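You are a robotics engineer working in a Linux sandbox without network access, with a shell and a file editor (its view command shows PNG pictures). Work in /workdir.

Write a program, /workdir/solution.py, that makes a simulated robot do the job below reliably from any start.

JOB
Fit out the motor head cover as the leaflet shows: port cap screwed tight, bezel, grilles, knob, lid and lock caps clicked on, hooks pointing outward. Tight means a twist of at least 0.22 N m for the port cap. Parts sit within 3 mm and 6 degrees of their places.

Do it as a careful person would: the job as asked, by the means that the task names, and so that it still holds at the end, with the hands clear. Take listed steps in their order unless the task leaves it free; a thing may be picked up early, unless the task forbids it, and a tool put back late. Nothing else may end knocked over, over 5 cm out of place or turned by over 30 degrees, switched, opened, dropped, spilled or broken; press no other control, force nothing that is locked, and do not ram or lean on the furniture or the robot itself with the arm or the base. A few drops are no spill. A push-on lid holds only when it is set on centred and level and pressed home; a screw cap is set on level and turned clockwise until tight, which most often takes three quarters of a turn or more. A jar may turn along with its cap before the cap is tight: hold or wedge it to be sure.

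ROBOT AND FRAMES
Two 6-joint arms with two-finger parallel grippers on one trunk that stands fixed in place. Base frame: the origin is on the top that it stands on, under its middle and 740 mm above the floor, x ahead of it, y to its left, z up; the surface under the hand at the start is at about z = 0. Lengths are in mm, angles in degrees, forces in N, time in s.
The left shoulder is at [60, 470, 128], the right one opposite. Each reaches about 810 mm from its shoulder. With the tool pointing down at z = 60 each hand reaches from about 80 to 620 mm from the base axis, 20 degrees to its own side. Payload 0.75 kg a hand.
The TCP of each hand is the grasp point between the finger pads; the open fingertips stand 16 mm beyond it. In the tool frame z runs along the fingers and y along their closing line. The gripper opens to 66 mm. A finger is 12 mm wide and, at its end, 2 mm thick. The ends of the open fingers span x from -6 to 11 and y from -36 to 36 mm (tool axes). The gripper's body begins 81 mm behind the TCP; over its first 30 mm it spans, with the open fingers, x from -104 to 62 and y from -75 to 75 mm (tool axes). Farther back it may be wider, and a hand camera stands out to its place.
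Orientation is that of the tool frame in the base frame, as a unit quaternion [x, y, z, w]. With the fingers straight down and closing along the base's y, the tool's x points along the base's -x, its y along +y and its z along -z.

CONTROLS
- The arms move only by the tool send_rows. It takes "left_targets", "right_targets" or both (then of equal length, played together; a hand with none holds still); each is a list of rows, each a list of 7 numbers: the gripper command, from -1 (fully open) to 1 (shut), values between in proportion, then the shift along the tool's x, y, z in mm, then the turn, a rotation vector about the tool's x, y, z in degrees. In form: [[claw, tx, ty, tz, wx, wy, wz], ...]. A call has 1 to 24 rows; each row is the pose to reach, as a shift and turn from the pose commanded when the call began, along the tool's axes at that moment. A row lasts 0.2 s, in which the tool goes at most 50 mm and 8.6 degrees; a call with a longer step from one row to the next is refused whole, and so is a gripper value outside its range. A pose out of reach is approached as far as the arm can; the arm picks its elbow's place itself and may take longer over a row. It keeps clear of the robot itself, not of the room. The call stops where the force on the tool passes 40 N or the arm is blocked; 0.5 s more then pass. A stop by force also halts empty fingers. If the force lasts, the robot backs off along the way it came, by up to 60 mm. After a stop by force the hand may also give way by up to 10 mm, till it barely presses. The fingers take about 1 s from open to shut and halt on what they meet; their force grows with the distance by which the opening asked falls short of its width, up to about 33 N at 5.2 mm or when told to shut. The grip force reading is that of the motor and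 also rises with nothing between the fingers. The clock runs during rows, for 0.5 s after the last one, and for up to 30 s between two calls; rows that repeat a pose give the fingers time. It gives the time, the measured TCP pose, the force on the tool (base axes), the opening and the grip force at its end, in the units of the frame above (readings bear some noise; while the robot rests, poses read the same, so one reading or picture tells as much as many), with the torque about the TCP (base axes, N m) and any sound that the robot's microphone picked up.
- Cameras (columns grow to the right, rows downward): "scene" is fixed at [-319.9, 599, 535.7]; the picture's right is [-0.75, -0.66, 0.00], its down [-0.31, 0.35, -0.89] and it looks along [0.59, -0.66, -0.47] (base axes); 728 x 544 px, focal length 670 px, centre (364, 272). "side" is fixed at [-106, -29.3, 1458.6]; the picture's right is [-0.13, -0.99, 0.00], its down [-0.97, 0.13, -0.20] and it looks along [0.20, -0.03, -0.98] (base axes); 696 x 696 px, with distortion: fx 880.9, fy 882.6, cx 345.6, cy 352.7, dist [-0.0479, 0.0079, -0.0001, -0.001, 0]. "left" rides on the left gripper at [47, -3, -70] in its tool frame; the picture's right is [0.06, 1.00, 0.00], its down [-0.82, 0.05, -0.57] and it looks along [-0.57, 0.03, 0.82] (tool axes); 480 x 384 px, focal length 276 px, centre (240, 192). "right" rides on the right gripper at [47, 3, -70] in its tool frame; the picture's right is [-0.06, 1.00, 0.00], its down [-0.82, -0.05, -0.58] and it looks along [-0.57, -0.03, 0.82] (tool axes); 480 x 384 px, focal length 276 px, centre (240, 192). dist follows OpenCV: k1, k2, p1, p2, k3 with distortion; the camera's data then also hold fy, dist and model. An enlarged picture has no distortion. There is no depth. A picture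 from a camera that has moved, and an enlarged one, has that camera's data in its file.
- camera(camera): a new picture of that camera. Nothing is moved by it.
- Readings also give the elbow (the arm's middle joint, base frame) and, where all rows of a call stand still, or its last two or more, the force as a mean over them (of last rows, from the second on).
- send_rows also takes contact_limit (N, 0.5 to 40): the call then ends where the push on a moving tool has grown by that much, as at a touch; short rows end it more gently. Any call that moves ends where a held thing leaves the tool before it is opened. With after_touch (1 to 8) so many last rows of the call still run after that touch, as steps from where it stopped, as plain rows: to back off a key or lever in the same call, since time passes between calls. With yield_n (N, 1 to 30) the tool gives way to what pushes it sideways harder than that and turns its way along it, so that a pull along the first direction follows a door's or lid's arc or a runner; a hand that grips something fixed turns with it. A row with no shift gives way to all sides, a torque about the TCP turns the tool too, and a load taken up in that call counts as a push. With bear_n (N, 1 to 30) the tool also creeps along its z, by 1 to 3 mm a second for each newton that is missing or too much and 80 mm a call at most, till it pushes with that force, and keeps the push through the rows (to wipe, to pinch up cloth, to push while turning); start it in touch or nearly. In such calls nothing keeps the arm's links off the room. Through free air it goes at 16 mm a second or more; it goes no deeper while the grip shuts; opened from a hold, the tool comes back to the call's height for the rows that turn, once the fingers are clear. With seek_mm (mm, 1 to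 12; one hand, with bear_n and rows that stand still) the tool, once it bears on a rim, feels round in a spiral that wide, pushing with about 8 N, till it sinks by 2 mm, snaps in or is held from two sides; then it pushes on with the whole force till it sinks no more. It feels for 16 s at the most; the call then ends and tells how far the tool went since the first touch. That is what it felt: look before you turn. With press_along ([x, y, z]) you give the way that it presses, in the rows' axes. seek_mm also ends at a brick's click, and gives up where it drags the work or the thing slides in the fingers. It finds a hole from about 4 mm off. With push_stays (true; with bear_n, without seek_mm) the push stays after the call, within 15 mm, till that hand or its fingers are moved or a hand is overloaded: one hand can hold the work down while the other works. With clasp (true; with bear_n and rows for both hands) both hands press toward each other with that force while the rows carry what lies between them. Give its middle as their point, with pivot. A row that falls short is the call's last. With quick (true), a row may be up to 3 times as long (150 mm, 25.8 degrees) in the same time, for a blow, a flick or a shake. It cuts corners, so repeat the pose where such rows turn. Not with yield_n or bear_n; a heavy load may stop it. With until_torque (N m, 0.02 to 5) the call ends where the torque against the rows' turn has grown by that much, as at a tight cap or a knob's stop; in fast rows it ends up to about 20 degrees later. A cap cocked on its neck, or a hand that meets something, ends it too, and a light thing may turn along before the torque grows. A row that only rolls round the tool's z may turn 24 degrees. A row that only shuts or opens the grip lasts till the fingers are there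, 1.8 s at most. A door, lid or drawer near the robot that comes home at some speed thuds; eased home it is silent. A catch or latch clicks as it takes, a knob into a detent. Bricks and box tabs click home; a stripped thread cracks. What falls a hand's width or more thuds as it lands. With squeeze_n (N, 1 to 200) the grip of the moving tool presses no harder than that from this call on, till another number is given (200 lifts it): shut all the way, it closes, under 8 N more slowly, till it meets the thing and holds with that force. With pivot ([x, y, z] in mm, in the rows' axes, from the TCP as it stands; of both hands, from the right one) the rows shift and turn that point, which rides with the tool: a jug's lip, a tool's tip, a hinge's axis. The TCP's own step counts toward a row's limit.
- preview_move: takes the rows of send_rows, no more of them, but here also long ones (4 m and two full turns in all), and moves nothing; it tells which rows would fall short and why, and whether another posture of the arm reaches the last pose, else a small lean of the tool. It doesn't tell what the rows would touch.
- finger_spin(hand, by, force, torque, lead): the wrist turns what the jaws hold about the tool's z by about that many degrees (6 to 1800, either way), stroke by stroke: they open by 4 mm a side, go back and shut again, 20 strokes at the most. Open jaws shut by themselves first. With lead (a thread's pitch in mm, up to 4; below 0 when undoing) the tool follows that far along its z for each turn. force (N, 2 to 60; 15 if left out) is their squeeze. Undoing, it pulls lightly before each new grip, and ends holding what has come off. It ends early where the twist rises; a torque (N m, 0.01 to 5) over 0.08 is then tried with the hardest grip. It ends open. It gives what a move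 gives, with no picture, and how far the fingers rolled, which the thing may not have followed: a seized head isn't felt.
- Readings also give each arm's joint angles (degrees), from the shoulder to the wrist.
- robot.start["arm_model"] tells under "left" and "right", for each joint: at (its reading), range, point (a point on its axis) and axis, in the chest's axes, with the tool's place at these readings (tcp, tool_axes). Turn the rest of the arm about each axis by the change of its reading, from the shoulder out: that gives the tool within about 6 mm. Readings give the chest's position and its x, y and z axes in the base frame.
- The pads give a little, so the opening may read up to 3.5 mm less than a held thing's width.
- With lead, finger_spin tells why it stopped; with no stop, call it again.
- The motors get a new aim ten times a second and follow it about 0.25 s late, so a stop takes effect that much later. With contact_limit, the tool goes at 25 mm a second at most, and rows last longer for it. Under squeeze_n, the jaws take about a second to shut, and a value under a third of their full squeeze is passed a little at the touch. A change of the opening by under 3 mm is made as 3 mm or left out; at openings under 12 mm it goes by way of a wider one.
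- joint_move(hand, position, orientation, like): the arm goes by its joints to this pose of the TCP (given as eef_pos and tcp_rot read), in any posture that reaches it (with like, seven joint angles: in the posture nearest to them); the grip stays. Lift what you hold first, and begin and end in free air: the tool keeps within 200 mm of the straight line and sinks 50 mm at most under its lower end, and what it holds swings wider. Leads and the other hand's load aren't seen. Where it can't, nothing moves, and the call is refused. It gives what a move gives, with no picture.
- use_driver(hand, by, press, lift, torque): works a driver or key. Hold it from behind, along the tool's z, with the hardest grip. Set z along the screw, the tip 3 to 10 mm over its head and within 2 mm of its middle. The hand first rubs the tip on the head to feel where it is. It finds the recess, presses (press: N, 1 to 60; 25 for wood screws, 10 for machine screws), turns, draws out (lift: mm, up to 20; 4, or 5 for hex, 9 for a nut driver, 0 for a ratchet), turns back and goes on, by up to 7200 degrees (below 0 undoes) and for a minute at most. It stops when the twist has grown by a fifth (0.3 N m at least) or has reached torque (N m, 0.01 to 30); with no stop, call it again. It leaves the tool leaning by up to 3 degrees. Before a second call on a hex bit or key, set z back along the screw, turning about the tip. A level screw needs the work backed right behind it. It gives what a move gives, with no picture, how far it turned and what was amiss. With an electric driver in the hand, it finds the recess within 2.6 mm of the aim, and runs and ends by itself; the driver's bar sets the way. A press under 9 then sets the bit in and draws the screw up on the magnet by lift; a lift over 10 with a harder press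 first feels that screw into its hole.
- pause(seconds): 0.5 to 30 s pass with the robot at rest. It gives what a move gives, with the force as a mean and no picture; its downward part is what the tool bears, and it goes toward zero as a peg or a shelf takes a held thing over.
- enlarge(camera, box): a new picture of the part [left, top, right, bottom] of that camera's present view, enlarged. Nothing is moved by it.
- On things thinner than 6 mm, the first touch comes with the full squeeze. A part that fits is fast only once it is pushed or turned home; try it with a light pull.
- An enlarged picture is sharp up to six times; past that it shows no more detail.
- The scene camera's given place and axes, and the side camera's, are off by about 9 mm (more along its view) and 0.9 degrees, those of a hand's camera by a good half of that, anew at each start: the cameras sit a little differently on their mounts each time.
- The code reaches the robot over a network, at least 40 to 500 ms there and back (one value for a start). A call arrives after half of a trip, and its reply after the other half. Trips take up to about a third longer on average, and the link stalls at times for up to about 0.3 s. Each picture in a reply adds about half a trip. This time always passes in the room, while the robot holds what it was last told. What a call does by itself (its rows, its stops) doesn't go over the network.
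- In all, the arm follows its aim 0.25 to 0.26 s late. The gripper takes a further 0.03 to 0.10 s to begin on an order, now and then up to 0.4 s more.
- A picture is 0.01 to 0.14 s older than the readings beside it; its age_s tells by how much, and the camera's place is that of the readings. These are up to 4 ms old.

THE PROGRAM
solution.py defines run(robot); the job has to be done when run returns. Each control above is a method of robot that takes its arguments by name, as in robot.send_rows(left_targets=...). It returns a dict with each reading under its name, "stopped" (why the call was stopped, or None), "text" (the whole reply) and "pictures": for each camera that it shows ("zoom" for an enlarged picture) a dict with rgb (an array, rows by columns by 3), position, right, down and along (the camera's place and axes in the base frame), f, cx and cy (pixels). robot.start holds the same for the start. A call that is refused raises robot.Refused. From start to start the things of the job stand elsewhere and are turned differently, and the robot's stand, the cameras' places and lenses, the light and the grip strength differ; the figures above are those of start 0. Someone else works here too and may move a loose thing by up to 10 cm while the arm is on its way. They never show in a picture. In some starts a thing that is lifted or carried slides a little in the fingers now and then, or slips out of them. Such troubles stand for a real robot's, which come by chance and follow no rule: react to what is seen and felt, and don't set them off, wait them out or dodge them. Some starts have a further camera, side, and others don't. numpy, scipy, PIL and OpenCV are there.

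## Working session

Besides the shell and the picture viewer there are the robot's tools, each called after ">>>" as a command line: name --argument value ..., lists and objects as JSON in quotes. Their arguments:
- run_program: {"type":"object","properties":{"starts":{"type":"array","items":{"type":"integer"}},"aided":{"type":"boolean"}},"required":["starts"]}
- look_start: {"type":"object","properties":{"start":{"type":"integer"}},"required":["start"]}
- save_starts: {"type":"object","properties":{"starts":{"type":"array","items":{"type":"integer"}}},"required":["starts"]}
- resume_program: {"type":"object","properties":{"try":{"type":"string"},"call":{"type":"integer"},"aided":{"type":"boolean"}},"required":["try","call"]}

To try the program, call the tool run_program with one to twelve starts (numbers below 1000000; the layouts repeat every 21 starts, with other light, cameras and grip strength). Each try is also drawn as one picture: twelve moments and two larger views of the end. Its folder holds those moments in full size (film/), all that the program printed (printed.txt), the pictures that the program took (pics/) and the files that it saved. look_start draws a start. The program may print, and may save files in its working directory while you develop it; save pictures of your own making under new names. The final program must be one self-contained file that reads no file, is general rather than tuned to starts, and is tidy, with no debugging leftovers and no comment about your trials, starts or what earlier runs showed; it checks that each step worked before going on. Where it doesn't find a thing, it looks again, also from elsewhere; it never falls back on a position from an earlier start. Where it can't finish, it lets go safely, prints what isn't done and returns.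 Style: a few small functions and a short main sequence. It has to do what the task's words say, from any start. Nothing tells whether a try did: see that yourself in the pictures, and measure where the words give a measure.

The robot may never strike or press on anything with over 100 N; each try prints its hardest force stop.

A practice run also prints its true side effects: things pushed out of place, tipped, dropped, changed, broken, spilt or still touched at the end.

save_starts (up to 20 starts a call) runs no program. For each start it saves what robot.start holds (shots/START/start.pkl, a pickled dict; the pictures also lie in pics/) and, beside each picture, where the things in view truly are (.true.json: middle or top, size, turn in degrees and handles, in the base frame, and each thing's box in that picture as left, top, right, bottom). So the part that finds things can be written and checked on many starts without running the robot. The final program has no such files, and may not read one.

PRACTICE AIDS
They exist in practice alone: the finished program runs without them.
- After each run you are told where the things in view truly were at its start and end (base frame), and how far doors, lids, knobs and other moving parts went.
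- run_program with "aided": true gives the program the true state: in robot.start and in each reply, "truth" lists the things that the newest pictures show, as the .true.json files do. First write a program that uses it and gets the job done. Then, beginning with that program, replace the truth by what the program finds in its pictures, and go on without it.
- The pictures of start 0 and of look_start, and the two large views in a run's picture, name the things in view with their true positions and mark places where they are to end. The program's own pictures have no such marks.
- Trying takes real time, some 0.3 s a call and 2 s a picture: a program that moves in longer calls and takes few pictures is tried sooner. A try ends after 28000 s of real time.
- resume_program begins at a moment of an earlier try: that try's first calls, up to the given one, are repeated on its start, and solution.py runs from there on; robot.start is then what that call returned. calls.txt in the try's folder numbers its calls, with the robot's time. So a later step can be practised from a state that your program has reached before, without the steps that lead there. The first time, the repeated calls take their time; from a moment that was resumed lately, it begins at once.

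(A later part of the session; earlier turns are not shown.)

```bash
cd /workdir && cat src/a_geometry.py src/b_models.py
```

```text
"""Fits out the motor head cover with two soft arms, guided by their hand cameras.

Poses are 4 x 4 matrices, lengths mm, angles degrees.  The world's frame lies on the bench under the middle of the
cover, with x toward the port; a part's frame lies in the middle of its foot, with the world's axes when it is fitted.
"""
import functools
import itertools
import re
from dataclasses import dataclass, field

import cv2
import numpy as np
from scipy.spatial import ConvexHull
from scipy.spatial.transform import Rotation

norm = np.linalg.norm


# ---------------------------------------------------------------- poses

def shift(x=0., y=0., z=0.):
    pose = np.eye(4)
    pose[:3, 3] = x, y, z
    return pose


def turn(axis, angle):
    i, j = {'x': (1, 2), 'y': (2, 0), 'z': (0, 1)}[axis]
    c, s = np.cos(np.radians(angle)), np.sin(np.radians(angle))
    pose = np.eye(4)
    pose[i, i], pose[i, j], pose[j, i], pose[j, j] = c, -s, s, c
    return pose


def inv(pose):
    out = np.eye(4)
    out[:3, :3] = pose[:3, :3].T
    out[:3, 3] = -pose[:3, 3] @ pose[:3, :3]
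    return out


def to_pose(vector):
    """The pose of a shift and a rotation vector."""
    pose = shift(*vector[:3])
    pose[:3, :3] = cv2.Rodrigues(np.radians(np.asarray(vector[3:], float)))[0]
    return pose


def to_vector(pose):
    return np.r_[pose[:3, 3], Rotation.from_matrix(pose[:3, :3]).as_rotvec(degrees=True)]


def apply(pose, points):
    return np.asarray(points, float) @ pose[:3, :3].T + pose[:3, 3]


def yaw_of(pose):
    return np.degrees(np.arctan2(pose[1, 0] - pose[0, 1], pose[0, 0] + pose[1, 1]))


def tilt_of(pose):
    return np.degrees(np.arccos(np.clip(pose[2, 2], -1, 1)))


def wrap(angle, period=360.):
    return (angle + period / 2) % period - period / 2


def doubt(sigmas, frame=np.eye(4)):
    """Columns of likely small motions, from their sizes along and about the axes of a frame."""
    axes, origin = frame[:3, :3], frame[:3, 3]
    swing = np.radians(np.cross(origin, axes.T).T)
    return np.block([[axes, swing], [np.zeros((3, 3)), axes]]) * np.asarray(sigmas, float)


# ---------------------------------------------------------------- shapes

def rect(dx, dy, z, x=0., y=0.):
    return np.array([[x + i * dx / 2, y + j * dy / 2, z] for i, j in ((1, 1), (-1, 1), (-1, -1), (1, -1))])


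def circle(r, z, x=0., y=0., n=32):
    a = np.arange(n) * 2 * np.pi / n
    r = r * (1 + (np.pi / n) ** 2 / 3)
    return np.c_[x + r * np.cos(a), y + r * np.sin(a), np.full(n, float(z))]


def box(dx, dy, z0, z1, bevel=0., x=0., y=0.):
    b = 2 * bevel
    levels = [(dx - b, dy - b, z0), (dx - b, dy - b, z1)]
    if bevel:
        levels += [(dx - i, dy - b + i, z) for i in (0, b) for z in (z0 + bevel, z1 - bevel)]
    return np.vstack([rect(*level, x, y) for level in levels])


def lathe(*profile, x=0., y=0., n=32):
    return np.vstack([circle(r, z, x, y, n) for r, z in profile])


def planes_of(corners):
    return np.unique(ConvexHull(corners).equations.round(5), axis=0).astype('f4')


def crossing(planes, points, eye):
    """Where the rays from the points (0) to the eye (1) enter and leave a convex body."""
    start = points @ planes[:, :3].T + planes[:, 3]
    rate = planes[:, :3] @ eye + planes[:, 3] - start
    at = -start / np.where(np.abs(rate) < 1e-6, 1e-6, rate)
    return np.where(rate <= -1e-6, at, -9).max(1), np.where(rate > -1e-6, at, 9).min(1)


class Shape:
    """A body as a camera sees it: convex solids with holes that hide things, and edges to look for."""
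    UP = np.array([0., 0., 1.])

    def __init__(self):
        self.solids, self.hulls, self.corners, self.edges = [], [], np.zeros((0, 3)), np.zeros((0, 14))
        self.detail = self      # what it looks like from close by

    def add_edges(self, a, b, left, right, smooth=0., width=0.):
        columns = np.broadcast_arrays(a, b, left, right)
        self.edges = np.vstack([self.edges, np.c_[np.hstack(columns), smooth + 0 * a[:, 0], width + 0 * a[:, 0]]])
        return self

    def solid(self, corners, drawn=True):
        centre = (corners.min(0) + corners.max(0)) / 2
        self.solids.append((planes_of(corners), [], centre, norm(corners - centre, axis=1).max()))
        self.hulls.append(corners)
        self.corners = np.vstack(self.hulls)
        if not drawn:
            return self
        hull = ConvexHull(corners)
        face, side = np.nonzero(hull.neighbors > np.arange(len(hull.simplices))[:, None])
        left, right = hull.equations[face, :3], hull.equations[hull.neighbors[face, side], :3]
        a, b = (corners[hull.simplices[face, (side + k) % 3]] for k in (1, 2))
        flat = (left * right).sum(1)
        real = flat < 0.9999
        return self.add_edges(a[real], b[real], left[real], right[real], flat[real] > 0.92)

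    def hole(self, rim, depth, drawn=True):
        """Cuts a hole down into the last solid."""
        self.solids[-1][1].append(planes_of(np.vstack([rim + self.UP, rim - self.UP * depth])))
        return self.line(rim) if drawn else self

    def line(self, loop, width=0.):
        """A closed line seen from above: a step in colour or, with a width, a bright rim."""
        return self.add_edges(loop, np.roll(loop, -1, 0), self.UP, self.UP, width=width)

    def hollow(self, rim):
        """The rim of a hollow in the underside."""
        for shape in {self, self.detail}:
            shape.add_edges(rim, np.roll(rim, -1, 0), -self.UP, -self.UP)
        return self

    def hides(self, points, eye, margin=-0.1):
        points, eye = points.astype('f4'), eye.astype('f4')
        hidden = np.zeros(len(points), bool)
        rays = (eye - points) / norm(eye - points, axis=1)[:, None]
        grow = np.float32([0, 0, 0, margin])
        for planes, holes, centre, radius in self.solids:
            along = rays @ (centre - eye)
            near = np.nonzero((norm(centre - eye) ** 2 - along ** 2 < (radius + margin + 1) ** 2) & ~hidden)[0]
            if len(near):
                enter, leave = crossing(planes - grow, points[near], eye)
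                enter, leave = np.maximum(enter, 0), np.minimum(leave, 1)
                hit = leave > enter
                for hole in holes:
                    first, last = crossing(hole + grow, points[near], eye)
                    hit &= (first > enter) | (last < leave)
                hidden[near] = hit
        return hidden

    def distance(self, points, most=60.):
        """How far each point is outside at the least, holes taken as filled."""
        gaps = np.full(len(points), most)
        for planes, _, centre, radius in self.solids:
            near = norm(points - centre, axis=1) < radius + most
            gaps[near] = np.minimum(gaps[near], (points[near] @ planes[:, :3].T + planes[:, 3]).max(1))
        return gaps

    def outline(self, eye, spacing):
        """Points on the edges seen from the eye, an angle apart, with the edges' directions and widths."""
        edges = (self.detail if spacing * norm(eye) < 1.6 else self).edges
        a, b, left, right = (edges[:, k:k + 3] for k in (0, 3, 6, 9))
        view = eye - (a + b) / 2
        front, other = (left * view).sum(1) > 0, (right * view).sum(1) > 0
        shown = np.where(edges[:, 12] > 0, front ^ other, front | other)
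        length = shown * norm(np.cross(b - a, view), axis=1) / (view * view).sum(1)
        ends = np.cumsum(length)
        marks = np.arange(spacing / 2, ends[-1], spacing)
        k = np.searchsorted(ends, marks)
        points = b[k] + (a - b)[k] * ((ends[k] - marks) / length[k])[:, None]
        seen = ~self.hides(points, eye)
        k = k[seen]
        return points[seen], (b - a)[k] / norm((b - a)[k], axis=1)[:, None], edges[k, 13]


# ---------------------------------------------------------------- the hand, the cover and the parts

def peg(radius, z0, z1, bevel, **where):
    return lathe((radius, z0), (radius, z1 - bevel), (radius - bevel, z1), **where)


def fluted(radius, height, bevel, depth):
    """A chamfered cap with 24 ribs."""
    shape = Shape().solid(peg(radius - depth / 2, 0, height, bevel))
    shape.detail, shape.solids = Shape(), Shape().solid(peg(radius - depth - .1, 0, height, bevel)).solids
    rings = [circle(r, z, n=48) - circle(depth, 0, n=48) * (np.arange(48) % 2)[:, None]
             for r, z in ((radius, 0), (radius, height - bevel), (radius - bevel, height))]
    outward, across = (np.cross(np.roll(rings[0], -k, 0) - rings[0], Shape.UP)[::k] for k in (1, 2))
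    slope = outward + Shape.UP * norm(outward[0])
    for ring, faces in zip(rings, ((outward, -Shape.UP), (slope, slope), (Shape.UP, Shape.UP))):
        shape.detail.add_edges(ring, np.roll(ring, -1, 0), *faces)
    shape.detail.add_edges(rings[0][::2], rings[1][::2], across, np.roll(across, 1, 0), 1.)
    return shape


@functools.lru_cache
def fingers(opening):
    tip, root, carriage = rect(10.1, .55, 16, 3.85, .28), rect(35.8, 15.3, -30, .8, 11.85), rect(56, 18.5, -47, 3, 14.8)
    shape = Shape()
    for side in (1, -1):
        shape.solid((np.vstack([tip, root]) + [0, opening / 2, 0]) * [1, side, 1])
        shape.solid((np.vstack([root, carriage, carriage - [0, 0, 12]]) + [0, opening / 2, 0]) * [1, side, 1], False)
    shape.edges = shape.edges[(shape.edges[:, [2, 5]] > 0).any(1)]
    shape.edges[:, 12] = 1
    return shape


def cover_shape():
    shape = Shape().line(circle(134.3, DECK - .5, n=96))
    sockets = [(30.8, 22.8, 9, ROW, 63), (30.8, 22.8, 9, ROW, 35), (30.8, 28.8, 9, ROW, -17), (38.8, 38.8, 9, ROW, -55)]
    for side in (1, -1):
        sockets += [(42.55, 58.5, 10, 52, 62 * side), (25.1, 17.4, 16, 0, 117 * side)]
        shape.solid(lathe((5, DECK), (5, DECK + 17.2), y=80 * side), False)
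        shape.solid(lathe((5, DECK + 17.2), (3.8, DECK + 18.7), y=80 * side))
    for dx, dy, height, x, y in sockets:
        shape.solid(box(dx + 2, dy + 2, DECK, DECK + height - .9, 0, x, y), False)
        shape.hole(rect(dx - 2, dy - 2, DECK + height, x, y), height + 1, False)
        shape.line(rect(dx, dy, DECK + height - .8, x, y), 2.)
    for radius, wall, height, x, y in (7.43, 2., 9, ROW, 11), (15.4, 2.5, 20, 100, 0):
        shape.solid(lathe((radius + wall / 2, DECK), (radius + wall / 2, DECK + height - .9), x=x, y=y, n=16), False)
        shape.line(circle(radius, DECK + height - .65, x, y), wall)
    return shape


def switch_shape():
    shape = Shape().solid(box(28, 20, 0, 22, 1.2))
    for side in (1, -1):
        shape.solid(apply(shift(4.6 * side, 0, 26.4) @ turn('y', -7.5 * side), box(11.6, 15.1, -6, 0, 1.2)))
    return shape


def outlet_shape():
    shape = Shape().solid(box(36, 36, 0, 17, 1.2)).solid(peg(16, 17, 30, 1.2))
    return shape.line(circle(2.45, 30, 0, 9.5, 12)).line(circle(2.45, 30, 0, -9.5, 12))


def grille_shape():
    shape = Shape().solid(box(49.8, 65.7, 0, 23.9)).hollow(rect(45.4, 61.4, 0))
    for x, width in ((-21.4, 2.6), (-10.88, 3.3), (0, 3.3), (10.88, 3.3), (21.4, 2.6)):
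        shape.line(rect(width, 61.5, 24.2, x))
    return shape


def bezel_shape():
    shape = Shape().solid(box(50.4, 162.4, 0, 21)).hollow(rect(46, 158, 0))
    for rim in (rect(29, 21, 21, 0, 63), rect(29, 21, 21, 0, 35), circle(6.5, 21, 0, 11, 20),
                circle(5.8, 21, 0, -17, 20), circle(16.7, 21, 0, -55)):
        shape.hole(rim, 25).line(rim - 2 * Shape.UP)
    return shape


def handle_shape():
    shape = Shape().solid(box(24, 132, 42.3, 60, 3.9))
    for side in (1, -1):
        shape.solid(box(20, 14, 2, 46, 1.5, 0, 58.6 * side))
        shape.solid(box(24, 28, 0, 8, .3, 0, 79 * side)).hole(circle(5.2, 8, 0, 80 * side, 20), 12)
    return shape


@dataclass(eq=False)
class Kind:
    name: str
    shape: Shape
    grip: float         # the height at which the fingers' ends take it
    period: float       # the turn after which it looks the same; 0 for a smooth round part
    paint: int          # its telling colour
    share: float        # how much of it is seen in that colour, at the least
    wall: float = 0.    # the thickness of the wall by which a soft ring is taken
    stem: tuple = ()    # the thickness, y and z of a stem by which it is taken when it lies on its side

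    def __post_init__(self):
        corners = self.shape.corners
        (self.width, self.depth, _), self.height = np.ptp(corners, axis=0), corners[:, 2].max()
        self.radius, self.round = norm(corners[:, :2], axis=1).max(), self.period < 90
        self.spans = dict.fromkeys(range(0, 360, 15) if self.round else (90, 270), self.wall or self.width)
        if self.stem or self.depth < 57 and not self.round:
            self.spans.update(dict.fromkeys((0, 180), self.stem[0] if self.stem else self.depth))

    def grasp(self, heading, lean):
        """The tool's pose in the part's frame."""
        if self.stem and heading % 180 == 0:
            return pointing((0, *self.stem[1:]), heading, lean)
        sine, aside = np.sin(np.radians(lean)), (self.width - self.wall) / 2 * (self.wall > 0)
        return turn('z', heading) @ pointing((4 * sine ** 3, aside, self.grip + 5 * abs(sine)), 0, lean)

    def resting(self, attitude):
        """The part's pose when it is turned so, its middle over the origin and its lowest corner at z = 0."""
        pose = attitude @ shift(z=-self.height / 2)
        return shift(z=-apply(pose, self.shape.corners)[:, 2].min()) @ pose


PLAIN, DARK, RED, YELLOW, GREEN, BLUE = range(6)
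DECK, ROW = 56., -72.
COVER = cover_shape()
COVER_BODY = Shape().solid(lathe((152, 0), (150, 20), (140, DECK - 4), (135, DECK))).solid(lathe((165, 0), (163, 4)))
POLE = Shape().solid(lathe((56, 0), (56, 45), (38, 110), n=16)).solid(np.vstack([circle(26, 110), circle(60, 700, -140)]))
ARM_BASE = Shape().solid(lathe((104, 0), (104, 20), n=16)).solid(lathe((70, 0), (70, 80), (50, 160), n=16))
ARM_BASE.solid(box(130, 110, 0, 45, 0, -135))
LEAFLET = Shape().solid(np.vstack([rect(192, 425, 0, 96), rect(10, 425, 266, 146)]))
UNSEEN_LEAFLET = Shape().solid(np.vstack([rect(200, 700, 0, 270), rect(50, 700, 290, 330)]))
SEAL = Kind('seal', Shape().solid(lathe((23, .6), (23, 8.4))).hole(circle(17.35, 8.4), 12), 4.3, 0, RED, .35, 5.6)
CAP = Kind('port cap', fluted(22, 22, 1.5, 1).hollow(circle(17.5, 0)), 9, 15, PLAIN, .85)
FILTER = Kind('filter', Shape().solid(box(39.2, 55.3, 0, 20)).line(rect(33.6, 49.5, 20)), 11.5, 180, GREEN, .12)
GRILLE = Kind('grille', grille_shape(), 12, 180, PLAIN, .3)
RED_SWITCH = Kind('red switch', switch_shape(), 11, 180, RED, .2)
GREEN_SWITCH = Kind('green switch', switch_shape(), 11, 180, GREEN, .2)
LENS = Kind('lens', Shape().solid(lathe((5.93, 0), (5.93, 21.2), (3.57, 24.2))), 12, 0, YELLOW, .5)
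CONTROLLER = Kind('controller', Shape().solid(box(28, 26, 0, 17, 1.2)).solid(peg(5, 17, 22, .8, n=20))
                  .solid(peg(3, 22, 32, .8, n=20)), 9.5, 180, BLUE, .6)
OUTLET = Kind('outlet', outlet_shape(), 9.5, 180, PLAIN, .8)
BEZEL = Kind('bezel', bezel_shape(), 11, 360, RED, .6)
KNOB = Kind('knob', fluted(13, 16, 1.5, .83).hollow(circle(3.3, 0)), 7, 15, DARK, .6)
LID = Kind('lid', Shape().solid(peg(19.5, 0, 14, 1.6)).hollow(circle(16.5, 0)), 6, 0, BLUE, .8)
HANDLE = Kind('handle', handle_shape(), 49, 180, RED, .6, stem=(14, 58.6, 15))
LOCK = Kind('lock cap', Shape().solid(peg(9.93, 0, 18.1, 1.5)).hollow(circle(5.3, 0)), 9, 0, GREEN, .8)
HOOK = Kind('hook', Shape().solid(box(22, 14, 0, 42, 1.2)).solid(box(21.9, 22.5, 35, 41.95, 1.9, 0, -15)),
            28, 360, YELLOW, .7, stem=(14, 0, 8))
PARTS = (BEZEL, HANDLE, SEAL, RED_SWITCH, FILTER, FILTER, LOCK, LOCK, GREEN_SWITCH, HOOK, HOOK, LENS, LID,
         CONTROLLER, GRILLE, GRILLE, KNOB, CAP, OUTLET)     # the most striking ones first
```

```bash
cd /workdir && cat src/c_vision.py src/d_arm.py
```

```text
# ---------------------------------------------------------------- fitting shapes to pictures

class Picture:
    def __init__(self, data):
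        self.f, self.centre = data['f'], np.array([data['cx'], data['cy']]) - 0.5
        self.pose = shift(*data['position'])
        self.pose[:3, :3] = Rotation.from_matrix(np.c_[data['right'], data['down'], data['along']]).as_matrix()
        self.rgb = cv2.GaussianBlur(np.asarray(data['rgb'], 'f4'), (0, 0), 0.7)
        self.tone = 100 * np.log(self.rgb + 40)
        self.size = np.array(self.rgb.shape[1::-1])

    def project(self, points):
        """Pixels of points given in the camera's frame."""
        return self.centre + self.f * points[..., :2] / np.maximum(points[..., 2:], 1.)

    def shows(self, pixels, border=3):
        return ((pixels > border) & (pixels < self.size - 1 - border)).all(-1)

    def silhouette(self, bodies, margin=0):
        """The pixels covered by shapes at poses in the camera's frame."""
        mask = np.zeros(self.size[::-1], 'u1')
        for points in (apply(pose, corners) for shape, pose, *_ in bodies for corners in shape.hulls):
            if (points[:, 2] > 15).sum() > 2:
                cv2.fillConvexPoly(mask, cv2.convexHull(self.project(points).clip(-2e4, 2e4).round().astype('i4')), 1)
        return cv2.dilate(mask, np.ones((2 * margin + 1,) * 2)) > 0

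    def paint(self):
        """The colour of each pixel, from PLAIN to BLUE."""
        hue, purity, value = cv2.split(cv2.cvtColor((self.rgb / self.white).astype('f4'), cv2.COLOR_RGB2HSV))
        colour = np.array([RED, YELLOW, GREEN, BLUE, RED])[np.digitize(hue, (24, 90, 175, 280))]
        return np.where((purity > .3) & (purity * value > .12), colour, np.where(value < .55, DARK, PLAIN))

    def grain(self):
        """The edges as vectors at twice their normal's angle, 0 to 1 long."""
        down, across = np.gradient(self.tone, axis=(0, 1))
        doubled = ((across + 1j * down) ** 2).mean(2)
        doubled /= np.abs(doubled) + 16
        return np.dstack([doubled.real, doubled.imag]).astype('f4')

    def edges_near(self, pixels, normals, widths, reach, keep=6):
        """Offsets and strengths (0 to 1) of the clearest steps or bright rims across each pixel."""
        steps = np.arange(-reach - 8, reach + 9, dtype=float)
        line = pixels[:, None] + steps[:, None] * normals[:, None]
        aside = 1.5 * normals[:, None, ::-1] * [1, -1]
        before, middle, after = (sample(self.tone, line + k * aside) for k in (-1, 0, 1))
        slope = np.gradient((before + middle + after) / 3, axis=1)
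        signal = np.sqrt(3 * slope.var(2) + slope.mean(2) ** 2)
        skew = np.sqrt(((after - before) ** 2).mean(2)) / 3
        rims = np.nonzero(widths > 0)[0]
        if len(rims):
            rise = np.ascontiguousarray(slope[rims].mean(2))
            grid = np.stack(np.meshgrid(np.arange(len(steps)), np.arange(len(rims))), -1)
            half = np.clip(widths[rims] / 2, 1.2, 7)[:, None, None] * [1, 0]
            signal[rims] = np.sqrt(sample(rise, grid - half).clip(0) * (-sample(rise, grid + half)).clip(0))
        low, peak, high = signal[:, 7:-9], signal[:, 8:-8], signal[:, 9:-7]
        clear = (peak - 1.5 * skew[:, 8:-8] - 0.3).clip(0) * ((peak > low) & (peak >= high))
        offsets = steps[8:-8] + ((high - low) / (2 * np.maximum(2 * peak - low - high, 1e-6))).clip(-.5, .5)
        best = np.argsort(-clear, axis=1)[:, :keep]
        clear = np.take_along_axis(clear, best, 1)
        return np.take_along_axis(offsets, best, 1).astype('f4'), (clear / (clear + 2.5)).astype('f4')


def sample(image, pixels):
    return cv2.remap(image, np.asarray(pixels, 'f4'), None, cv2.INTER_LINEAR, borderMode=cv2.BORDER_REPLICATE)


def in_view(picture, points, blockers):
    """Which points of the camera's frame lie in the picture and behind none of the (shape, pose, margin) blockers."""
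    seen = picture.shows(picture.project(points)) & (points[:, 2] > 15)
    for shape, pose, margin in blockers:
        back = inv(pose)
        seen[seen] = ~shape.hides(apply(back, points[seen]), back[:3, 3], margin)
    return seen


def trace(picture, shape, pose, blockers, most=500):
    """A shape's visible edge points: pixels, normals, widths, and how they move across with a motion of the shape."""
    points, along, widths = shape.outline(inv(pose)[:3, 3], 2.5 / picture.f)
    seen = np.nonzero(picture.shows(picture.project(apply(pose, points))))[0]
    seen = seen[::len(seen) // (2 * most) + 1]
    seen = seen[in_view(picture, apply(pose, points[seen]), blockers)]
    seen = seen[np.linspace(0, len(seen) - 1, min(most, len(seen))).astype(int)]
    points, spots = points[seen], apply(pose, points[seen])
    across = np.cross(spots, along[seen] @ pose[:3, :3].T)
    across /= np.maximum(norm(across[:, :2], axis=1), 1e-9)[:, None]
    pull = across @ pose[:3, :3] * (picture.f / spots[:, 2:])
    slopes = np.c_[pull, np.radians(np.cross(points, pull))]
    return picture.project(spots), across[:, :2], widths[seen] * norm(pull, axis=1), slopes


@dataclass
class Fit:
    pose: np.ndarray
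    score: float = 0.       # the share of the visible edges that the picture bears out
    count: int = 0          # how many edge points were visible
    spread: np.ndarray = field(default_factory=lambda: 1e4 * np.eye(6))


def match(slopes, offsets, strengths, guesses, origin, blurs):
    """Slides each guess toward the edges near it; gives the best one, its score and its information matrix."""
    slopes, unit = slopes.astype('f4'), np.eye(slopes.shape[1])
    worth = min(1., 60 / len(slopes))
    for blur in blurs:
        gaps = offsets - (guesses.astype('f4') @ slopes.T)[..., None]
        belief = strengths * np.exp(gaps * gaps * np.float32(-0.5 / blur ** 2))
        total = belief.sum(2) + 1e-9
        weight = total / (total + 0.25) * (worth / (0.6 * blur) ** 2)
        information = (slopes.T * weight[:, None]) @ slopes + unit
        push = (weight * (belief * gaps).sum(2) / total) @ slopes - (guesses + origin)
        guesses = guesses + np.linalg.solve(information, push[..., None])[..., 0]
    scores = belief.max(2).mean(1)
    best = np.argmax(scores - 0.003 * ((guesses + origin) ** 2).sum(1))
    return guesses[best], float(scores[best]), information[best]


def fit(views, shape, pose, motions, tries=40, nearer=(0, 0, 0)):
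    """Refines a shape's pose in views (pictures with their blockers); motions (see doubt) tell how far it may be off.

    Blur may make it seem nearer than it is, or farther, by about the shift given.
    """
    motions = np.c_[motions, np.r_[nearer, 0, 0, 0]]
    found, moved = Fit(pose), np.zeros(motions.shape[1])
    for stage in range(3):
        traces = [(picture, *trace(picture, shape, inv(picture.pose) @ found.pose, blockers, (160, 260, 500)[stage]))
                  for picture, blockers in views]
        slopes = np.vstack([np.zeros((0, 6)), *(points[-1] for points in traces)]) @ motions
        if len(slopes) < 12:
            return Fit(pose)
        scatter = np.sqrt((slopes ** 2).sum(1).mean()) + 1e-6
        wide = (min(scatter, 18.), min(scatter, 2.5), 0.)[stage]
        guesses = np.random.default_rng(stage).normal(size=((tries, tries // 2 + 1, 1)[stage], len(moved)))
        if stage == 1:
            guesses = guesses @ np.linalg.cholesky(np.linalg.inv(information)).T
        guesses *= wide / (np.sqrt(((guesses @ slopes.T) ** 2).mean()) + 1e-9)
        guesses[0] = 0
        blurs = np.geomspace(*((max(wide / 2, 1.5), 1.2, 10), (1.3, 0.8, 6), (0.9, 0.7, 6))[stage])
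        edges = [picture.edges_near(pixels, normals, widths, int(2.5 * wide) + 4, (6, 4, 3)[stage])
                 for picture, pixels, normals, widths, _ in traces if len(pixels)]
        step, score, information = match(slopes, *map(np.vstack, zip(*edges)), guesses, moved, blurs)
        moved = moved + step
        found = Fit(found.pose @ screw(motions @ step), score, len(slopes),
                    motions @ np.linalg.solve(information, motions.T))
    found.pose = found.pose @ shift(*-moved[-1] * motions[:3, -1])
    return found


def screw(motion):
    """The pose that a steady motion (shift and turn at once) leads to."""
    pose = to_pose(motion)
    pose[:3, 3] = to_pose(motion / 2)[:3, :3] @ motion[:3]
    return pose


# ---------------------------------------------------------------- the arms

DOWN = np.diag([-1., 1., -1., 1.])
TIP = np.array([3.85, 0., 16.])                         # between the fingers' ends, in the tool's frame
AXES = 2, 1, 1, 2, 1, 2
LIMITS = np.array([[-165, -95, 22, -150, 12, -168], [165, 66, 170, 150, 122, 168]])
STIFFNESS = np.array([2000, 3800, 3800, 800, 1300, 450])  # N mm for each degree that a joint is off its aim
PLAY = np.array([.36, .15, .45, .12, .05, .25])         # how far friction keeps a joint behind its aim
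DRAG = np.array([0, .5, 0, 0, 0, 0])                    # and how much farther for each degree that it sags
WEIGHTS = np.array([[0, 0, 0], [1030, 0, 3200], [0, 0, 2080], [0, 0, 0], [0, 0, 0], [-100, 0, 450]])  # N mm, link by link
MOUNTS = {'left': to_pose([47.38, -2.8, -70.3, -28.07, -26.46, 83.61]),
          'right': to_pose([47.38, 2.8, -70.3, -26.89, -28.53, 90.23])}


class Trouble(Exception):
    """Something did not go as planned."""


def links(q):
    """The frames of the joints in the shoulder's frame; the last is the tool's."""
    return list(itertools.accumulate((
        turn('z', q[0]), turn('y', q[1]), shift(60, 0, 300) @ turn('y', q[2]), turn('z', q[3]),
        shift(z=300) @ turn('y', q[4]), turn('z', q[5]) @ shift(z=199.75)), np.matmul))


def solve_joints(tool, stretch=1.):
    """The joint angles, elbow up, for a pose in the shoulder's frame; as near as may be where it is too far."""
    wrist, upper, crook = apply(tool, [0, 0, -199.75]), np.hypot(300, 60), np.arctan2(60, 300)
    bend = np.arccos(np.clip((wrist @ wrist - upper ** 2 - 300 ** 2) / (600 * upper), -1, stretch))
    pitch = np.arctan2(np.hypot(*wrist[:2]), wrist[2]) - np.arctan2(300 * np.sin(bend), upper + 300 * np.cos(bend))
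    q = np.degrees([np.arctan2(wrist[1], wrist[0]), pitch - crook, bend + crook])
    rest = turn('y', -q[1] - q[2]) @ turn('z', -q[0]) @ tool
    spins = np.degrees([np.arctan2(rest[1, 2], rest[0, 2]), np.arctan2(rest[2, 1], -rest[2, 0])])
    return np.array([*q, spins[0], tilt_of(rest), spins[1]])


def give(q, lift=0., point=TIP):
    """How far the joints yield to their weight and to a force that lifts a point of the tool."""
    frames = np.array(links(q))
    weights = np.cumsum((frames[:, :3, :3] @ WEIGHTS[:, :, None])[::-1, :, 0], 0)[::-1]
    torques = np.cross(weights, [0, 0, -1]) + np.cross(apply(frames[-1], point) - frames[:, :3, 3], [0, 0, lift])
    return (torques * frames[range(6), :3, AXES]).sum(1) / STIFFNESS


def pointing(tip, heading, lean=0., roll=0.):
    """The tool's pose with the fingers' ends at tip, its camera looking toward the heading, the wrist leaning back."""
    return shift(*tip) @ turn('z', heading) @ turn('y', -lean) @ turn('x', roll) @ DOWN @ shift(*-TIP)


class Arm:
    def __init__(self, robot, hand):
        self.robot, self.hand, self.side = robot, hand, 1 if hand == 'left' else -1
        self.shoulder = shift(60, 470 * self.side, 128)
        self.model = Calibration(self.shoulder, MOUNTS[hand])
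        self.claw, self.clicked, self.hold, self.mishaps = -1., False, None, []
        self.view, self.white = Picture(robot.start['pictures'][hand]), np.full(3, 200.)
        self.bias = robot.start[hand + '_eef_pos'] - (self.view.pose @ inv(MOUNTS[hand]))[:3, 3]
        self.read(robot.start)
        self.aim = self.q

    def call(self, control, **arguments):
        try:
            return getattr(self.robot, control)(**arguments)
        except self.robot.Refused as refusal:
            raise Trouble(str(refusal)) from refusal

    def read(self, reply):
        """Takes in the readings; the tool's place refines the joints' angles, which are given more coarsely."""
        q = np.delete(reply[self.hand + '_joint angles'], 2) * np.where(np.equal(AXES, 2), -self.side, 1)
        frames = self.shoulder @ np.array(links(q))
        slopes = np.radians(np.cross(frames[range(6), :3, AXES], frames[-1, :3, 3] - frames[:, :3, 3]))
        self.q = q + np.linalg.pinv(slopes.T) @ (reply[self.hand + '_eef_pos'] - self.bias - frames[-1, :3, 3])
        self.opening, self.reply = reply[self.hand + '_opening'], reply
        for sound in re.findall('snap|click|pop', str(reply.get('heard'))):
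            self.clicked = sound != 'pop'

    @property
    def tool(self):
        return self.model.tool(self.q)

    def joints(self, pose):
        return solve_joints(inv(self.model.base) @ pose, .965) - self.model.offsets

    def reaches(self, pose):
        q = self.joints(pose)
        return (q > LIMITS[0]).all() and (q < LIMITS[1]).all() and q[2] + self.model.offsets[2] > 27

    def bearing(self, point):
        way = point[:2] - self.model.base[:2, 3]
        return np.degrees(np.arctan2(way[1], way[0]))

    def sighting(self, spot, distance, heading, lean, roll=0.):
        """The tool's pose with a spot well in the camera's view; the heading counts from the way the arm reaches."""
        tool = pointing([0, 0, 0], self.bearing(spot) + heading, lean, roll)
        return shift(*spot - apply(tool @ self.model.mount, [0, -.15 * distance, distance])) @ tool

    def reset(self, q):
        """Moves by the joints, after which the commanded pose is known exactly."""
        pose = self.shoulder @ links(q)[-1]
        self.read(self.call('joint_move', hand=self.hand, position=(pose[:3, 3] + self.bias).tolist(),
                            orientation=Rotation.from_matrix(pose[:3, :3]).as_quat().tolist()))
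        self.aim = q

    def send(self, aims, **options):
        """Plays joint aims, one a row, with rows put between those that lie too far apart."""
        steps, aims = [], np.clip(aims, LIMITS[0] - 3, LIMITS[1] + 3)
        for before, after in zip([self.aim, *aims], aims):
            step = to_vector(inv(links(before)[-1]) @ links(after)[-1])
            count = int(max(norm(step[:3]) / 44, norm(step[3:]) / 7.6)) + 1
            steps += list(np.linspace(before, after, count + 1)[1:])
        for first in range(0, len(steps), 24):
            batch, back = steps[first:first + 24], inv(links(self.aim)[-1])
            rows = [[self.claw, *to_vector(back @ links(q)[-1]).round(4).tolist()] for q in batch]
            self.read(self.call('send_rows', **{self.hand + '_targets': rows}, **options))
            self.aim = batch[-1]
            if self.reply['stopped'] or 'out of reach' in self.reply['text']:
                self.aim, reason = self.q, self.reply['stopped'] or 'a move fell short'
                self.reset(self.aim_for(self.q))
                raise Trouble(reason)

    def line(self, start, end, step=12.):
        """The joints along a straight line."""
        way = to_vector(inv(start) @ end)
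        count = int(max(norm(way[:3]) / step, norm(way[3:]) / 5)) + 1
        return [self.joints(start @ to_pose(way * (k + 1) / count)) for k in range(count)]

    def swing(self, start, end):
        """The joints along an even turn of all of them, eased at both ends."""
        first, last = self.joints(start), self.joints(end)
        poses = [links(q)[-1] for q in np.linspace(first, last, 6)]
        steps = np.array([to_vector(inv(a) @ b) for a, b in zip(poses, poses[1:])])
        count = int(5 * max(norm(steps[:, :3], axis=1).max() / 40, norm(steps[:, 3:], axis=1).max() / 7)) + 2
        pace = np.r_[.5, np.ones(count - 2), .5]
        return list(first + np.outer(np.cumsum(pace) / pace.sum(), last - first))

    def follow(self, path, force=0., point=TIP):
        """Makes the joints follow a path in spite of their weight and friction."""
        self.send([self.aim_for(q, q - before, force, point) for before, q in zip([self.q, *path], path)])

    def steer(self, pose, point, q):
        """Joints that put a point of the tool where a pose has it, while waist and elbow, which stick, stay as in q."""
        q, free = q.copy(), [1, 3, 4, 5]
        for _ in range(3):
            frames = self.model.base @ np.array(links(q + self.model.offsets))
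            axes, spot = frames[range(6), :3, AXES], apply(frames[-1], point)
            slopes = np.c_[np.radians(np.cross(axes, spot - frames[:, :3, 3])), axes[:, 2]]
            q[free] += np.linalg.solve(slopes[free].T, np.r_[apply(pose, point) - spot, yaw_of(pose @ inv(frames[-1]))])
        return q

    def poise(self, pose, point, height):
        """Stops at a height over a pose, with waist and elbow already where that pose needs them."""
        q = self.steer(shift(z=height) @ pose, point, self.joints(pose))
        self.bear([*np.linspace(self.q, q, 5)[1:], q])

    def bear(self, path, force=0., point=TIP):
        """Takes short steps away from where the joints stand; with no step and no force the arm goes slack."""
        self.send([self.aim_for(q, q - self.q, force, point) for q in path])

    def sink(self, pose, point, beyond=0.):
        """Comes down exactly from poise to a pose, or beyond it; gives how far above it the point ends."""
        heights = [*np.arange(self.above(pose, point) - 1.5, -beyond, -2), -beyond, -beyond]
        self.bear([self.steer(shift(z=height) @ pose, point, self.q) for height in heights])
        return self.above(pose, point)

    def above(self, pose, point):
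        return apply(self.tool, point)[2] - apply(pose, point)[2]

    def aim_for(self, q, move=0., force=0., point=TIP):
        """The aim that gets the joints to these angles on a move, with a point of the tool bearing down with a force."""
        sag, bend = give(q + self.model.offsets), give(q + self.model.offsets, force, point)
        return q - bend + (PLAY + DRAG * np.abs(sag)) * np.tanh((move + sag - bend) / .1)

    def set_opening(self, opening):
        self.claw = float(np.clip(1 - opening / 33, -1, 1))

    def grip(self, opening, **options):
        self.set_opening(opening)
        self.send([self.aim], **options)

    def look(self, window=None):
        if window is None:
            reply = self.call('camera', camera=self.hand)
        else:
            reply = self.call('enlarge', camera=self.hand, box=[int(edge) for edge in window])
        picture = Picture(next(iter(reply['pictures'].values())))
        picture.q = self.q = solve_joints(inv(self.shoulder) @ picture.pose @ inv(MOUNTS[self.hand]))
        picture.pose, picture.opening = self.model.camera(self.q), round(self.opening, 1)
        picture.fingers, picture.white = (fingers(picture.opening), inv(self.model.mount), 1.), self.white
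        return picture


class Calibration:
    """Where an arm's tool and camera truly are: the shoulder's pose, the joints' offsets and the camera's mount."""

    def __init__(self, base, mount, mount_doubt=np.zeros((6, 6))):
        self.first, self.sights, self.values, self.spread = (base, mount, mount_doubt), [], np.zeros(17), np.eye(17)
        self.base, self.offsets, self.mount = self.unpack(self.values)

    def unpack(self, values):
        base, mount, mount_doubt = self.first
        return (base @ to_pose(values[:6] * [25, 25, 3, .6, .6, 6]), np.r_[0, 2.5 * values[6:11]],
                mount @ to_pose(mount_doubt @ values[11:]))

    def tool(self, q):
        return self.base @ links(q + self.offsets)[-1]

    def camera(self, q, values=None):
        base, offsets, mount = self.unpack(self.values if values is None else values)
        return base @ links(q + offsets)[-1] @ mount

    def slopes(self, q):
        """How the world seems to move, seen from a posture, with each value."""
        camera = self.camera(q)
        return np.array([to_vector(camera @ inv(self.camera(q, self.values + step))) for step in np.eye(17) * 1e-3]).T * 1e3

    def doubt(self, q):
        slopes = self.slopes(q)
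        return np.linalg.cholesky(slopes @ self.spread @ slopes.T + np.diag([.5, .5, .5, .03, .03, .03]))

    def learn(self, picture, found):
        """Takes in a fit of the cover."""
        floor = doubt([.15] * 3 + [.07] * 3, self.tool(picture.q))
        whiten = np.linalg.inv(np.linalg.cholesky(found.spread + floor @ floor.T))
        self.sights.append((picture.q, inv(picture.pose) @ found.pose, whiten))
        for _ in range(3 if len(self.sights) < 6 else 1):
            information, push = np.eye(17), -self.values
            for q, seen, whiten in self.sights:
                gap, slopes = whiten @ to_vector(self.camera(q) @ seen), whiten @ self.slopes(q)
                weight = 1 if len(self.sights) < 10 else 1 / max(1, norm(gap) / 4)
                information, push = information + weight * slopes.T @ slopes, push + weight * gap @ slopes
            self.spread = np.linalg.inv(information)
            self.values = self.values + self.spread @ push
        self.base, self.offsets, self.mount = self.unpack(self.values)
```

```bash
cd /workdir && cat src/e_world.py src/f_calibrate.py
```

```text
# ---------------------------------------------------------------- moving among things

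@dataclass(eq=False)
class Thing:
    kind: Kind
    pose: np.ndarray
    fitted: object = None   # the seat that it is in
    score: float = 0.       # how well it matched when it was found

    @property
    def middle(self):
        return apply(self.pose, [0, 0, self.kind.height / 2])

    @property
    def top(self):
        return apply(self.pose, self.kind.shape.corners)[:, 2].max()


@functools.lru_cache
def hand_balls(opening):
    """The hand as balls (x, y, z, radius) in the tool's frame."""
    balls = [(0, y, -108, 28) for y in range(-50, 51, 25)] + [(0, 0, -150, 38), (0, 0, -200, 38)]
    balls += [(-100, 0, -85, 6), (-78, 0, -108, 30), (-45, 0, -108, 28), (35, 0, -110, 28), (50, 0, -84, 18)]
    for z in (16, 11, 5, -2, -10, -20, -30, -45, -60, -75):
        x0, x1, y0, y1 = (np.interp(z, (-47, -30, 16), edge) for edge in
                          ((-25, -17.1, -1.2), (31, 18.7, 8.9), (5.5, 4.2, 0), (24, 19.5, 2)))
        balls += [(x, side * (y + opening / 2), z, 0)
                  for x in np.linspace(x0, x1, 4) for y in (y0, y1) for side in (1, -1)]
    return np.array(balls, float)


class World:
    """What is known of the things on the bench."""

    def __init__(self):
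        self.things, self.cover = [], np.eye(4)
        self.falls = {}     # where a part of each kind last slipped out of the fingers
        self.fixtures = {'cover': (COVER_BODY, np.eye(4)), 'leaflet': (UNSEEN_LEAFLET, np.eye(4))}

    def bodies(self, but=None):
        return [*self.fixtures.values(), (COVER, self.cover),
                *((thing.kind.shape, thing.pose) for thing in self.things if thing is not but)]

    def loose(self, kind):
        return [thing for thing in self.things if thing.kind is kind and not thing.fitted]

    def missing(self, kind):
        return sum(thing.kind is kind for thing in self.things) < PARTS.count(kind)

    def clearance(self, points, radii=0., but=None):
        return min((shape.distance(apply(inv(pose), points), 70.) - radii).min() for shape, pose in self.bodies(but))

    def hand_clearance(self, tool, opening, but=None):
        balls = hand_balls(round(opening))
        points, radii = apply(tool, balls[:, :3]), balls[:, 3]
        return min(self.clearance(points, radii, but), 2 * (points[:, 2] - radii).min())

    def outline(self, eye, spacing):
        """The outline of the cover with what is fitted to it, as of one shape."""
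        bodies = [(COVER, self.cover), *((thing.kind.shape, thing.pose) for thing in self.things if thing.fitted)]
        outlines = [(pose, *shape.outline(apply(inv(pose), eye), spacing)) for shape, pose in bodies]
        points, along, widths = map(np.concatenate, zip(*((apply(pose, points), along @ pose[:3, :3].T, widths)
                                                          for pose, points, along, widths in outlines)))
        seen = ~np.any([shape.hides(apply(inv(pose), points), apply(inv(pose), eye)) for shape, pose in bodies], 0)
        return points[seen], along[seen], widths[seen]

    def move_cover(self, motion):
        self.cover = motion @ self.cover
        for thing in self.things:
            if thing.fitted:
                thing.pose = motion @ thing.pose


def raised(pose, height):
    return shift(z=max(0., height - apply(pose, TIP)[2])) @ pose


def route(arm, world, goal, opening, load=None, grasp=None, margin=12.):
    """The lowest path, straight up, across and straight down, on which the hand and its load keep clear."""
    start, best = arm.tool, (-np.inf, [])
    for height in range(int(min(apply(start, TIP)[2], apply(goal, TIP)[2])), 330, 15):
        first, last = raised(start, height), raised(goal, height)
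        across, room = arm.swing(first, last), np.inf
        for q in np.linspace(arm.joints(first), across[-1], 2 * len(across) + 1):
            tool = arm.model.tool(q)
            room = min(room, world.hand_clearance(tool, opening, load), apply(tool, TIP)[2])
            if load:
                points = apply(tool @ inv(grasp), load.kind.shape.corners)
                room = min(room, world.clearance(points, 0, load), points[:, 2].min())
            if room < min(best[0], margin):
                break
        if room > best[0] + 1 or room >= margin:
            best = room, arm.line(start, first, 20)[:-1] + [arm.joints(first)] + across + arm.line(last, goal, 20)
        if room >= margin:
            break
    return best[1]


# ---------------------------------------------------------------- finding out where the hands truly are

def fit_mount(pictures, mount):
    """The camera's pose in the tool's frame and the doubt left in it, from pictures of the fingers."""
    motions = doubt([2.5, 3, 4.3, .4, .4, .4], mount)
    pose, moved = inv(mount), np.zeros(6)
    for reach, tries, blurs in (50, 150, (9, 1.5)), (8, 1, (2, 1)), (5, 1, (1.2, .8)):
        parts = []
        for picture in pictures:
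            pixels, normals, widths, slopes = trace(picture, fingers(picture.opening), pose, (), 90)
            offsets, strengths = picture.edges_near(pixels, normals, widths, reach)
            parts.append((slopes @ motions, offsets, strengths ** 3))
        guesses = np.random.default_rng(0).normal(size=(tries, 6)) * (np.arange(tries) > 0)[:, None]
        step, score, information = match(*map(np.vstack, zip(*parts)), guesses, moved, np.geomspace(*blurs, 14))
        pose, moved = pose @ screw(motions @ step), moved + step
    left = np.diag([2.5, 3, 4.3, .4, .4, .4]) @ np.linalg.cholesky(np.linalg.inv(information))
    return inv(pose), 1.5 * left, score


def bench_colour(picture):
    light = picture.rgb.mean(2)
    return np.median(picture.rgb[(light >= np.percentile(light, 50)) & (light <= np.percentile(light, 85))], 0)


def dark_disc(picture):
    """The middle of the dark round patch on the bench that is most like the cover, with the robot's base as the world."""
    grid = np.stack(np.meshgrid(np.arange(-100, 750, 5.), np.arange(-500, 500, 5.), [DECK - 12], indexing='ij'), -1)[:, :, 0]
    points = apply(inv(picture.pose), grid.reshape(-1, 3))
    seen = in_view(picture, points, [picture.fingers]).reshape(grid.shape[:2])
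    tone = sample(picture.tone, picture.project(points).reshape(*grid.shape[:2], 2)).max(2)
    dark = np.tanh((np.percentile(tone[seen], 75) - 25 - tone) / 15) * seen
    radius = np.hypot(*np.mgrid[-200:201:5, -200:201:5])
    votes = cv2.filter2D(dark, -1, 1. * (radius < 145) - (np.abs(radius - 180) < 20), borderType=cv2.BORDER_CONSTANT)
    votes[norm(grid[..., :2] - [320, 0], axis=2) > 260] = -np.inf
    return grid.reshape(-1, 3)[votes.argmax(), :2]


def fit_cover(picture, guesses, motions, enough=.5):
    """The best fit of the cover from a run of guesses, ending early at one that is good enough."""
    best, view = Fit(np.eye(4)), [(picture, [picture.fingers])]
    for guess in guesses:
        found = fit(view, COVER, guess, motions, 80)
        while found.score > best.score + .01:
            best, found = found, fit(view, COVER, found.pose, motions * .7, 80)
        if best.score > enough:
            break
    return best


def polar(arm, bearing, radius, height, lean):
    """A pose of the tool by its place round the shoulder; a positive bearing leads toward the other arm."""
    return arm.model.base @ turn('z', -arm.side * bearing) @ pointing([radius, 0, height - 128], 0, lean)


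def calibrate_mount(arm):
    for bearing in (5, 25, 45):
        arm.follow(arm.swing(arm.tool, polar(arm, bearing, 270, 200, -25)))
        pictures = []
        for opening in (6, 30, 66):
            arm.grip(opening)
            pictures.append(arm.look())
        mount, mount_doubt, score = fit_mount(pictures, MOUNTS[arm.hand])
        if score > .35:
            arm.model, arm.white = Calibration(arm.shoulder, mount, mount_doubt), bench_colour(pictures[-1])
            return
    raise Trouble('the fingers cannot be made out in the hand camera')


def find_cover(arm):
    """Puts the arm's model into the cover's frame."""
    scatter = np.random.default_rng(0).normal(size=(90, 3)) * np.linspace([8, 8, 8], [30, 30, 25], 90)
    for bearing, radius in (60, 330), (48, 330), (72, 300), (60, 240):
        arm.follow(arm.swing(arm.tool, polar(arm, bearing, radius, 260, -5)))
        picture = arm.look()
        middle = shift(*dark_disc(picture))
        found = fit_cover(picture, (middle @ shift(x, y) @ turn('z', yaw) for x, y, yaw in scatter),
                          doubt([8, 8, 8, 2, 2, 5], shift(z=DECK)))
        if found.score > .4:
            level = shift(*found.pose[:2, 3]) @ turn('z', yaw_of(found.pose))
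            arm.model = Calibration(inv(level) @ arm.shoulder, *arm.model.first[1:])
            arm.model.learn(picture, found)
            return
    raise Trouble('the cover was not found')


def sight_cover(arm, picture):
    """Improves the arm's model by what a picture shows of the cover."""
    found = fit([(picture, [picture.fingers])], COVER, np.eye(4), arm.model.doubt(picture.q), 120)
    note(f'  [{picture.n}] cover {found.score:.2f} n={found.count}', to_vector(found.pose))
    if found.score > .42 and found.count > 150:
        arm.model.learn(picture, found)


def calibrate_joints(arm, world):
    """Looks at the cover from the postures that tell most about the joints' offsets."""
    random, views = np.random.default_rng(1), []
    for x, y, distance, heading, lean, roll in random.uniform(*np.array([[-70, -70, 170, -75, -25, -25],
                                                                         [70, 70, 280, 75, 30, 25]]), (3000, 6)):
        tool = shift(x, y) @ arm.sighting(np.array([0, 0, DECK]), distance, heading, lean, roll)
        if len(views) < 120 and arm.reaches(tool) and apply(tool, TIP)[2] > 130 and world.hand_clearance(tool, 66) > 30:
            views.append((tool, np.linalg.solve(doubt([.2] * 3 + [.1] * 3, tool), arm.model.slopes(arm.joints(tool)))))
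    for _ in range(min(16, len(views))):
        gains = [np.linalg.slogdet(np.eye(6) + slopes @ arm.model.spread @ slopes.T)[1] for _, slopes in views]
        tool, _ = views.pop(np.argsort(gains)[-1 if len(arm.model.sights) > 1 else len(gains) // 8])
        arm.follow(route(arm, world, tool, 66, margin=25))
        sight_cover(arm, arm.look())
        if len(arm.model.sights) == 9:
            return
    raise Trouble('the cover could not be measured')


def calibrate(arm, world):
    find_cover(arm)
    for refine in (True, False):
        stand = shift(*arm.model.base[:2, 3]) @ turn('z', yaw_of(arm.model.base))
        world.fixtures[arm.hand] = ARM_BASE, stand
        world.fixtures['pole'] = POLE, stand @ shift(*-arm.shoulder[:2, 3])
        if refine:
            calibrate_joints(arm, world)
```

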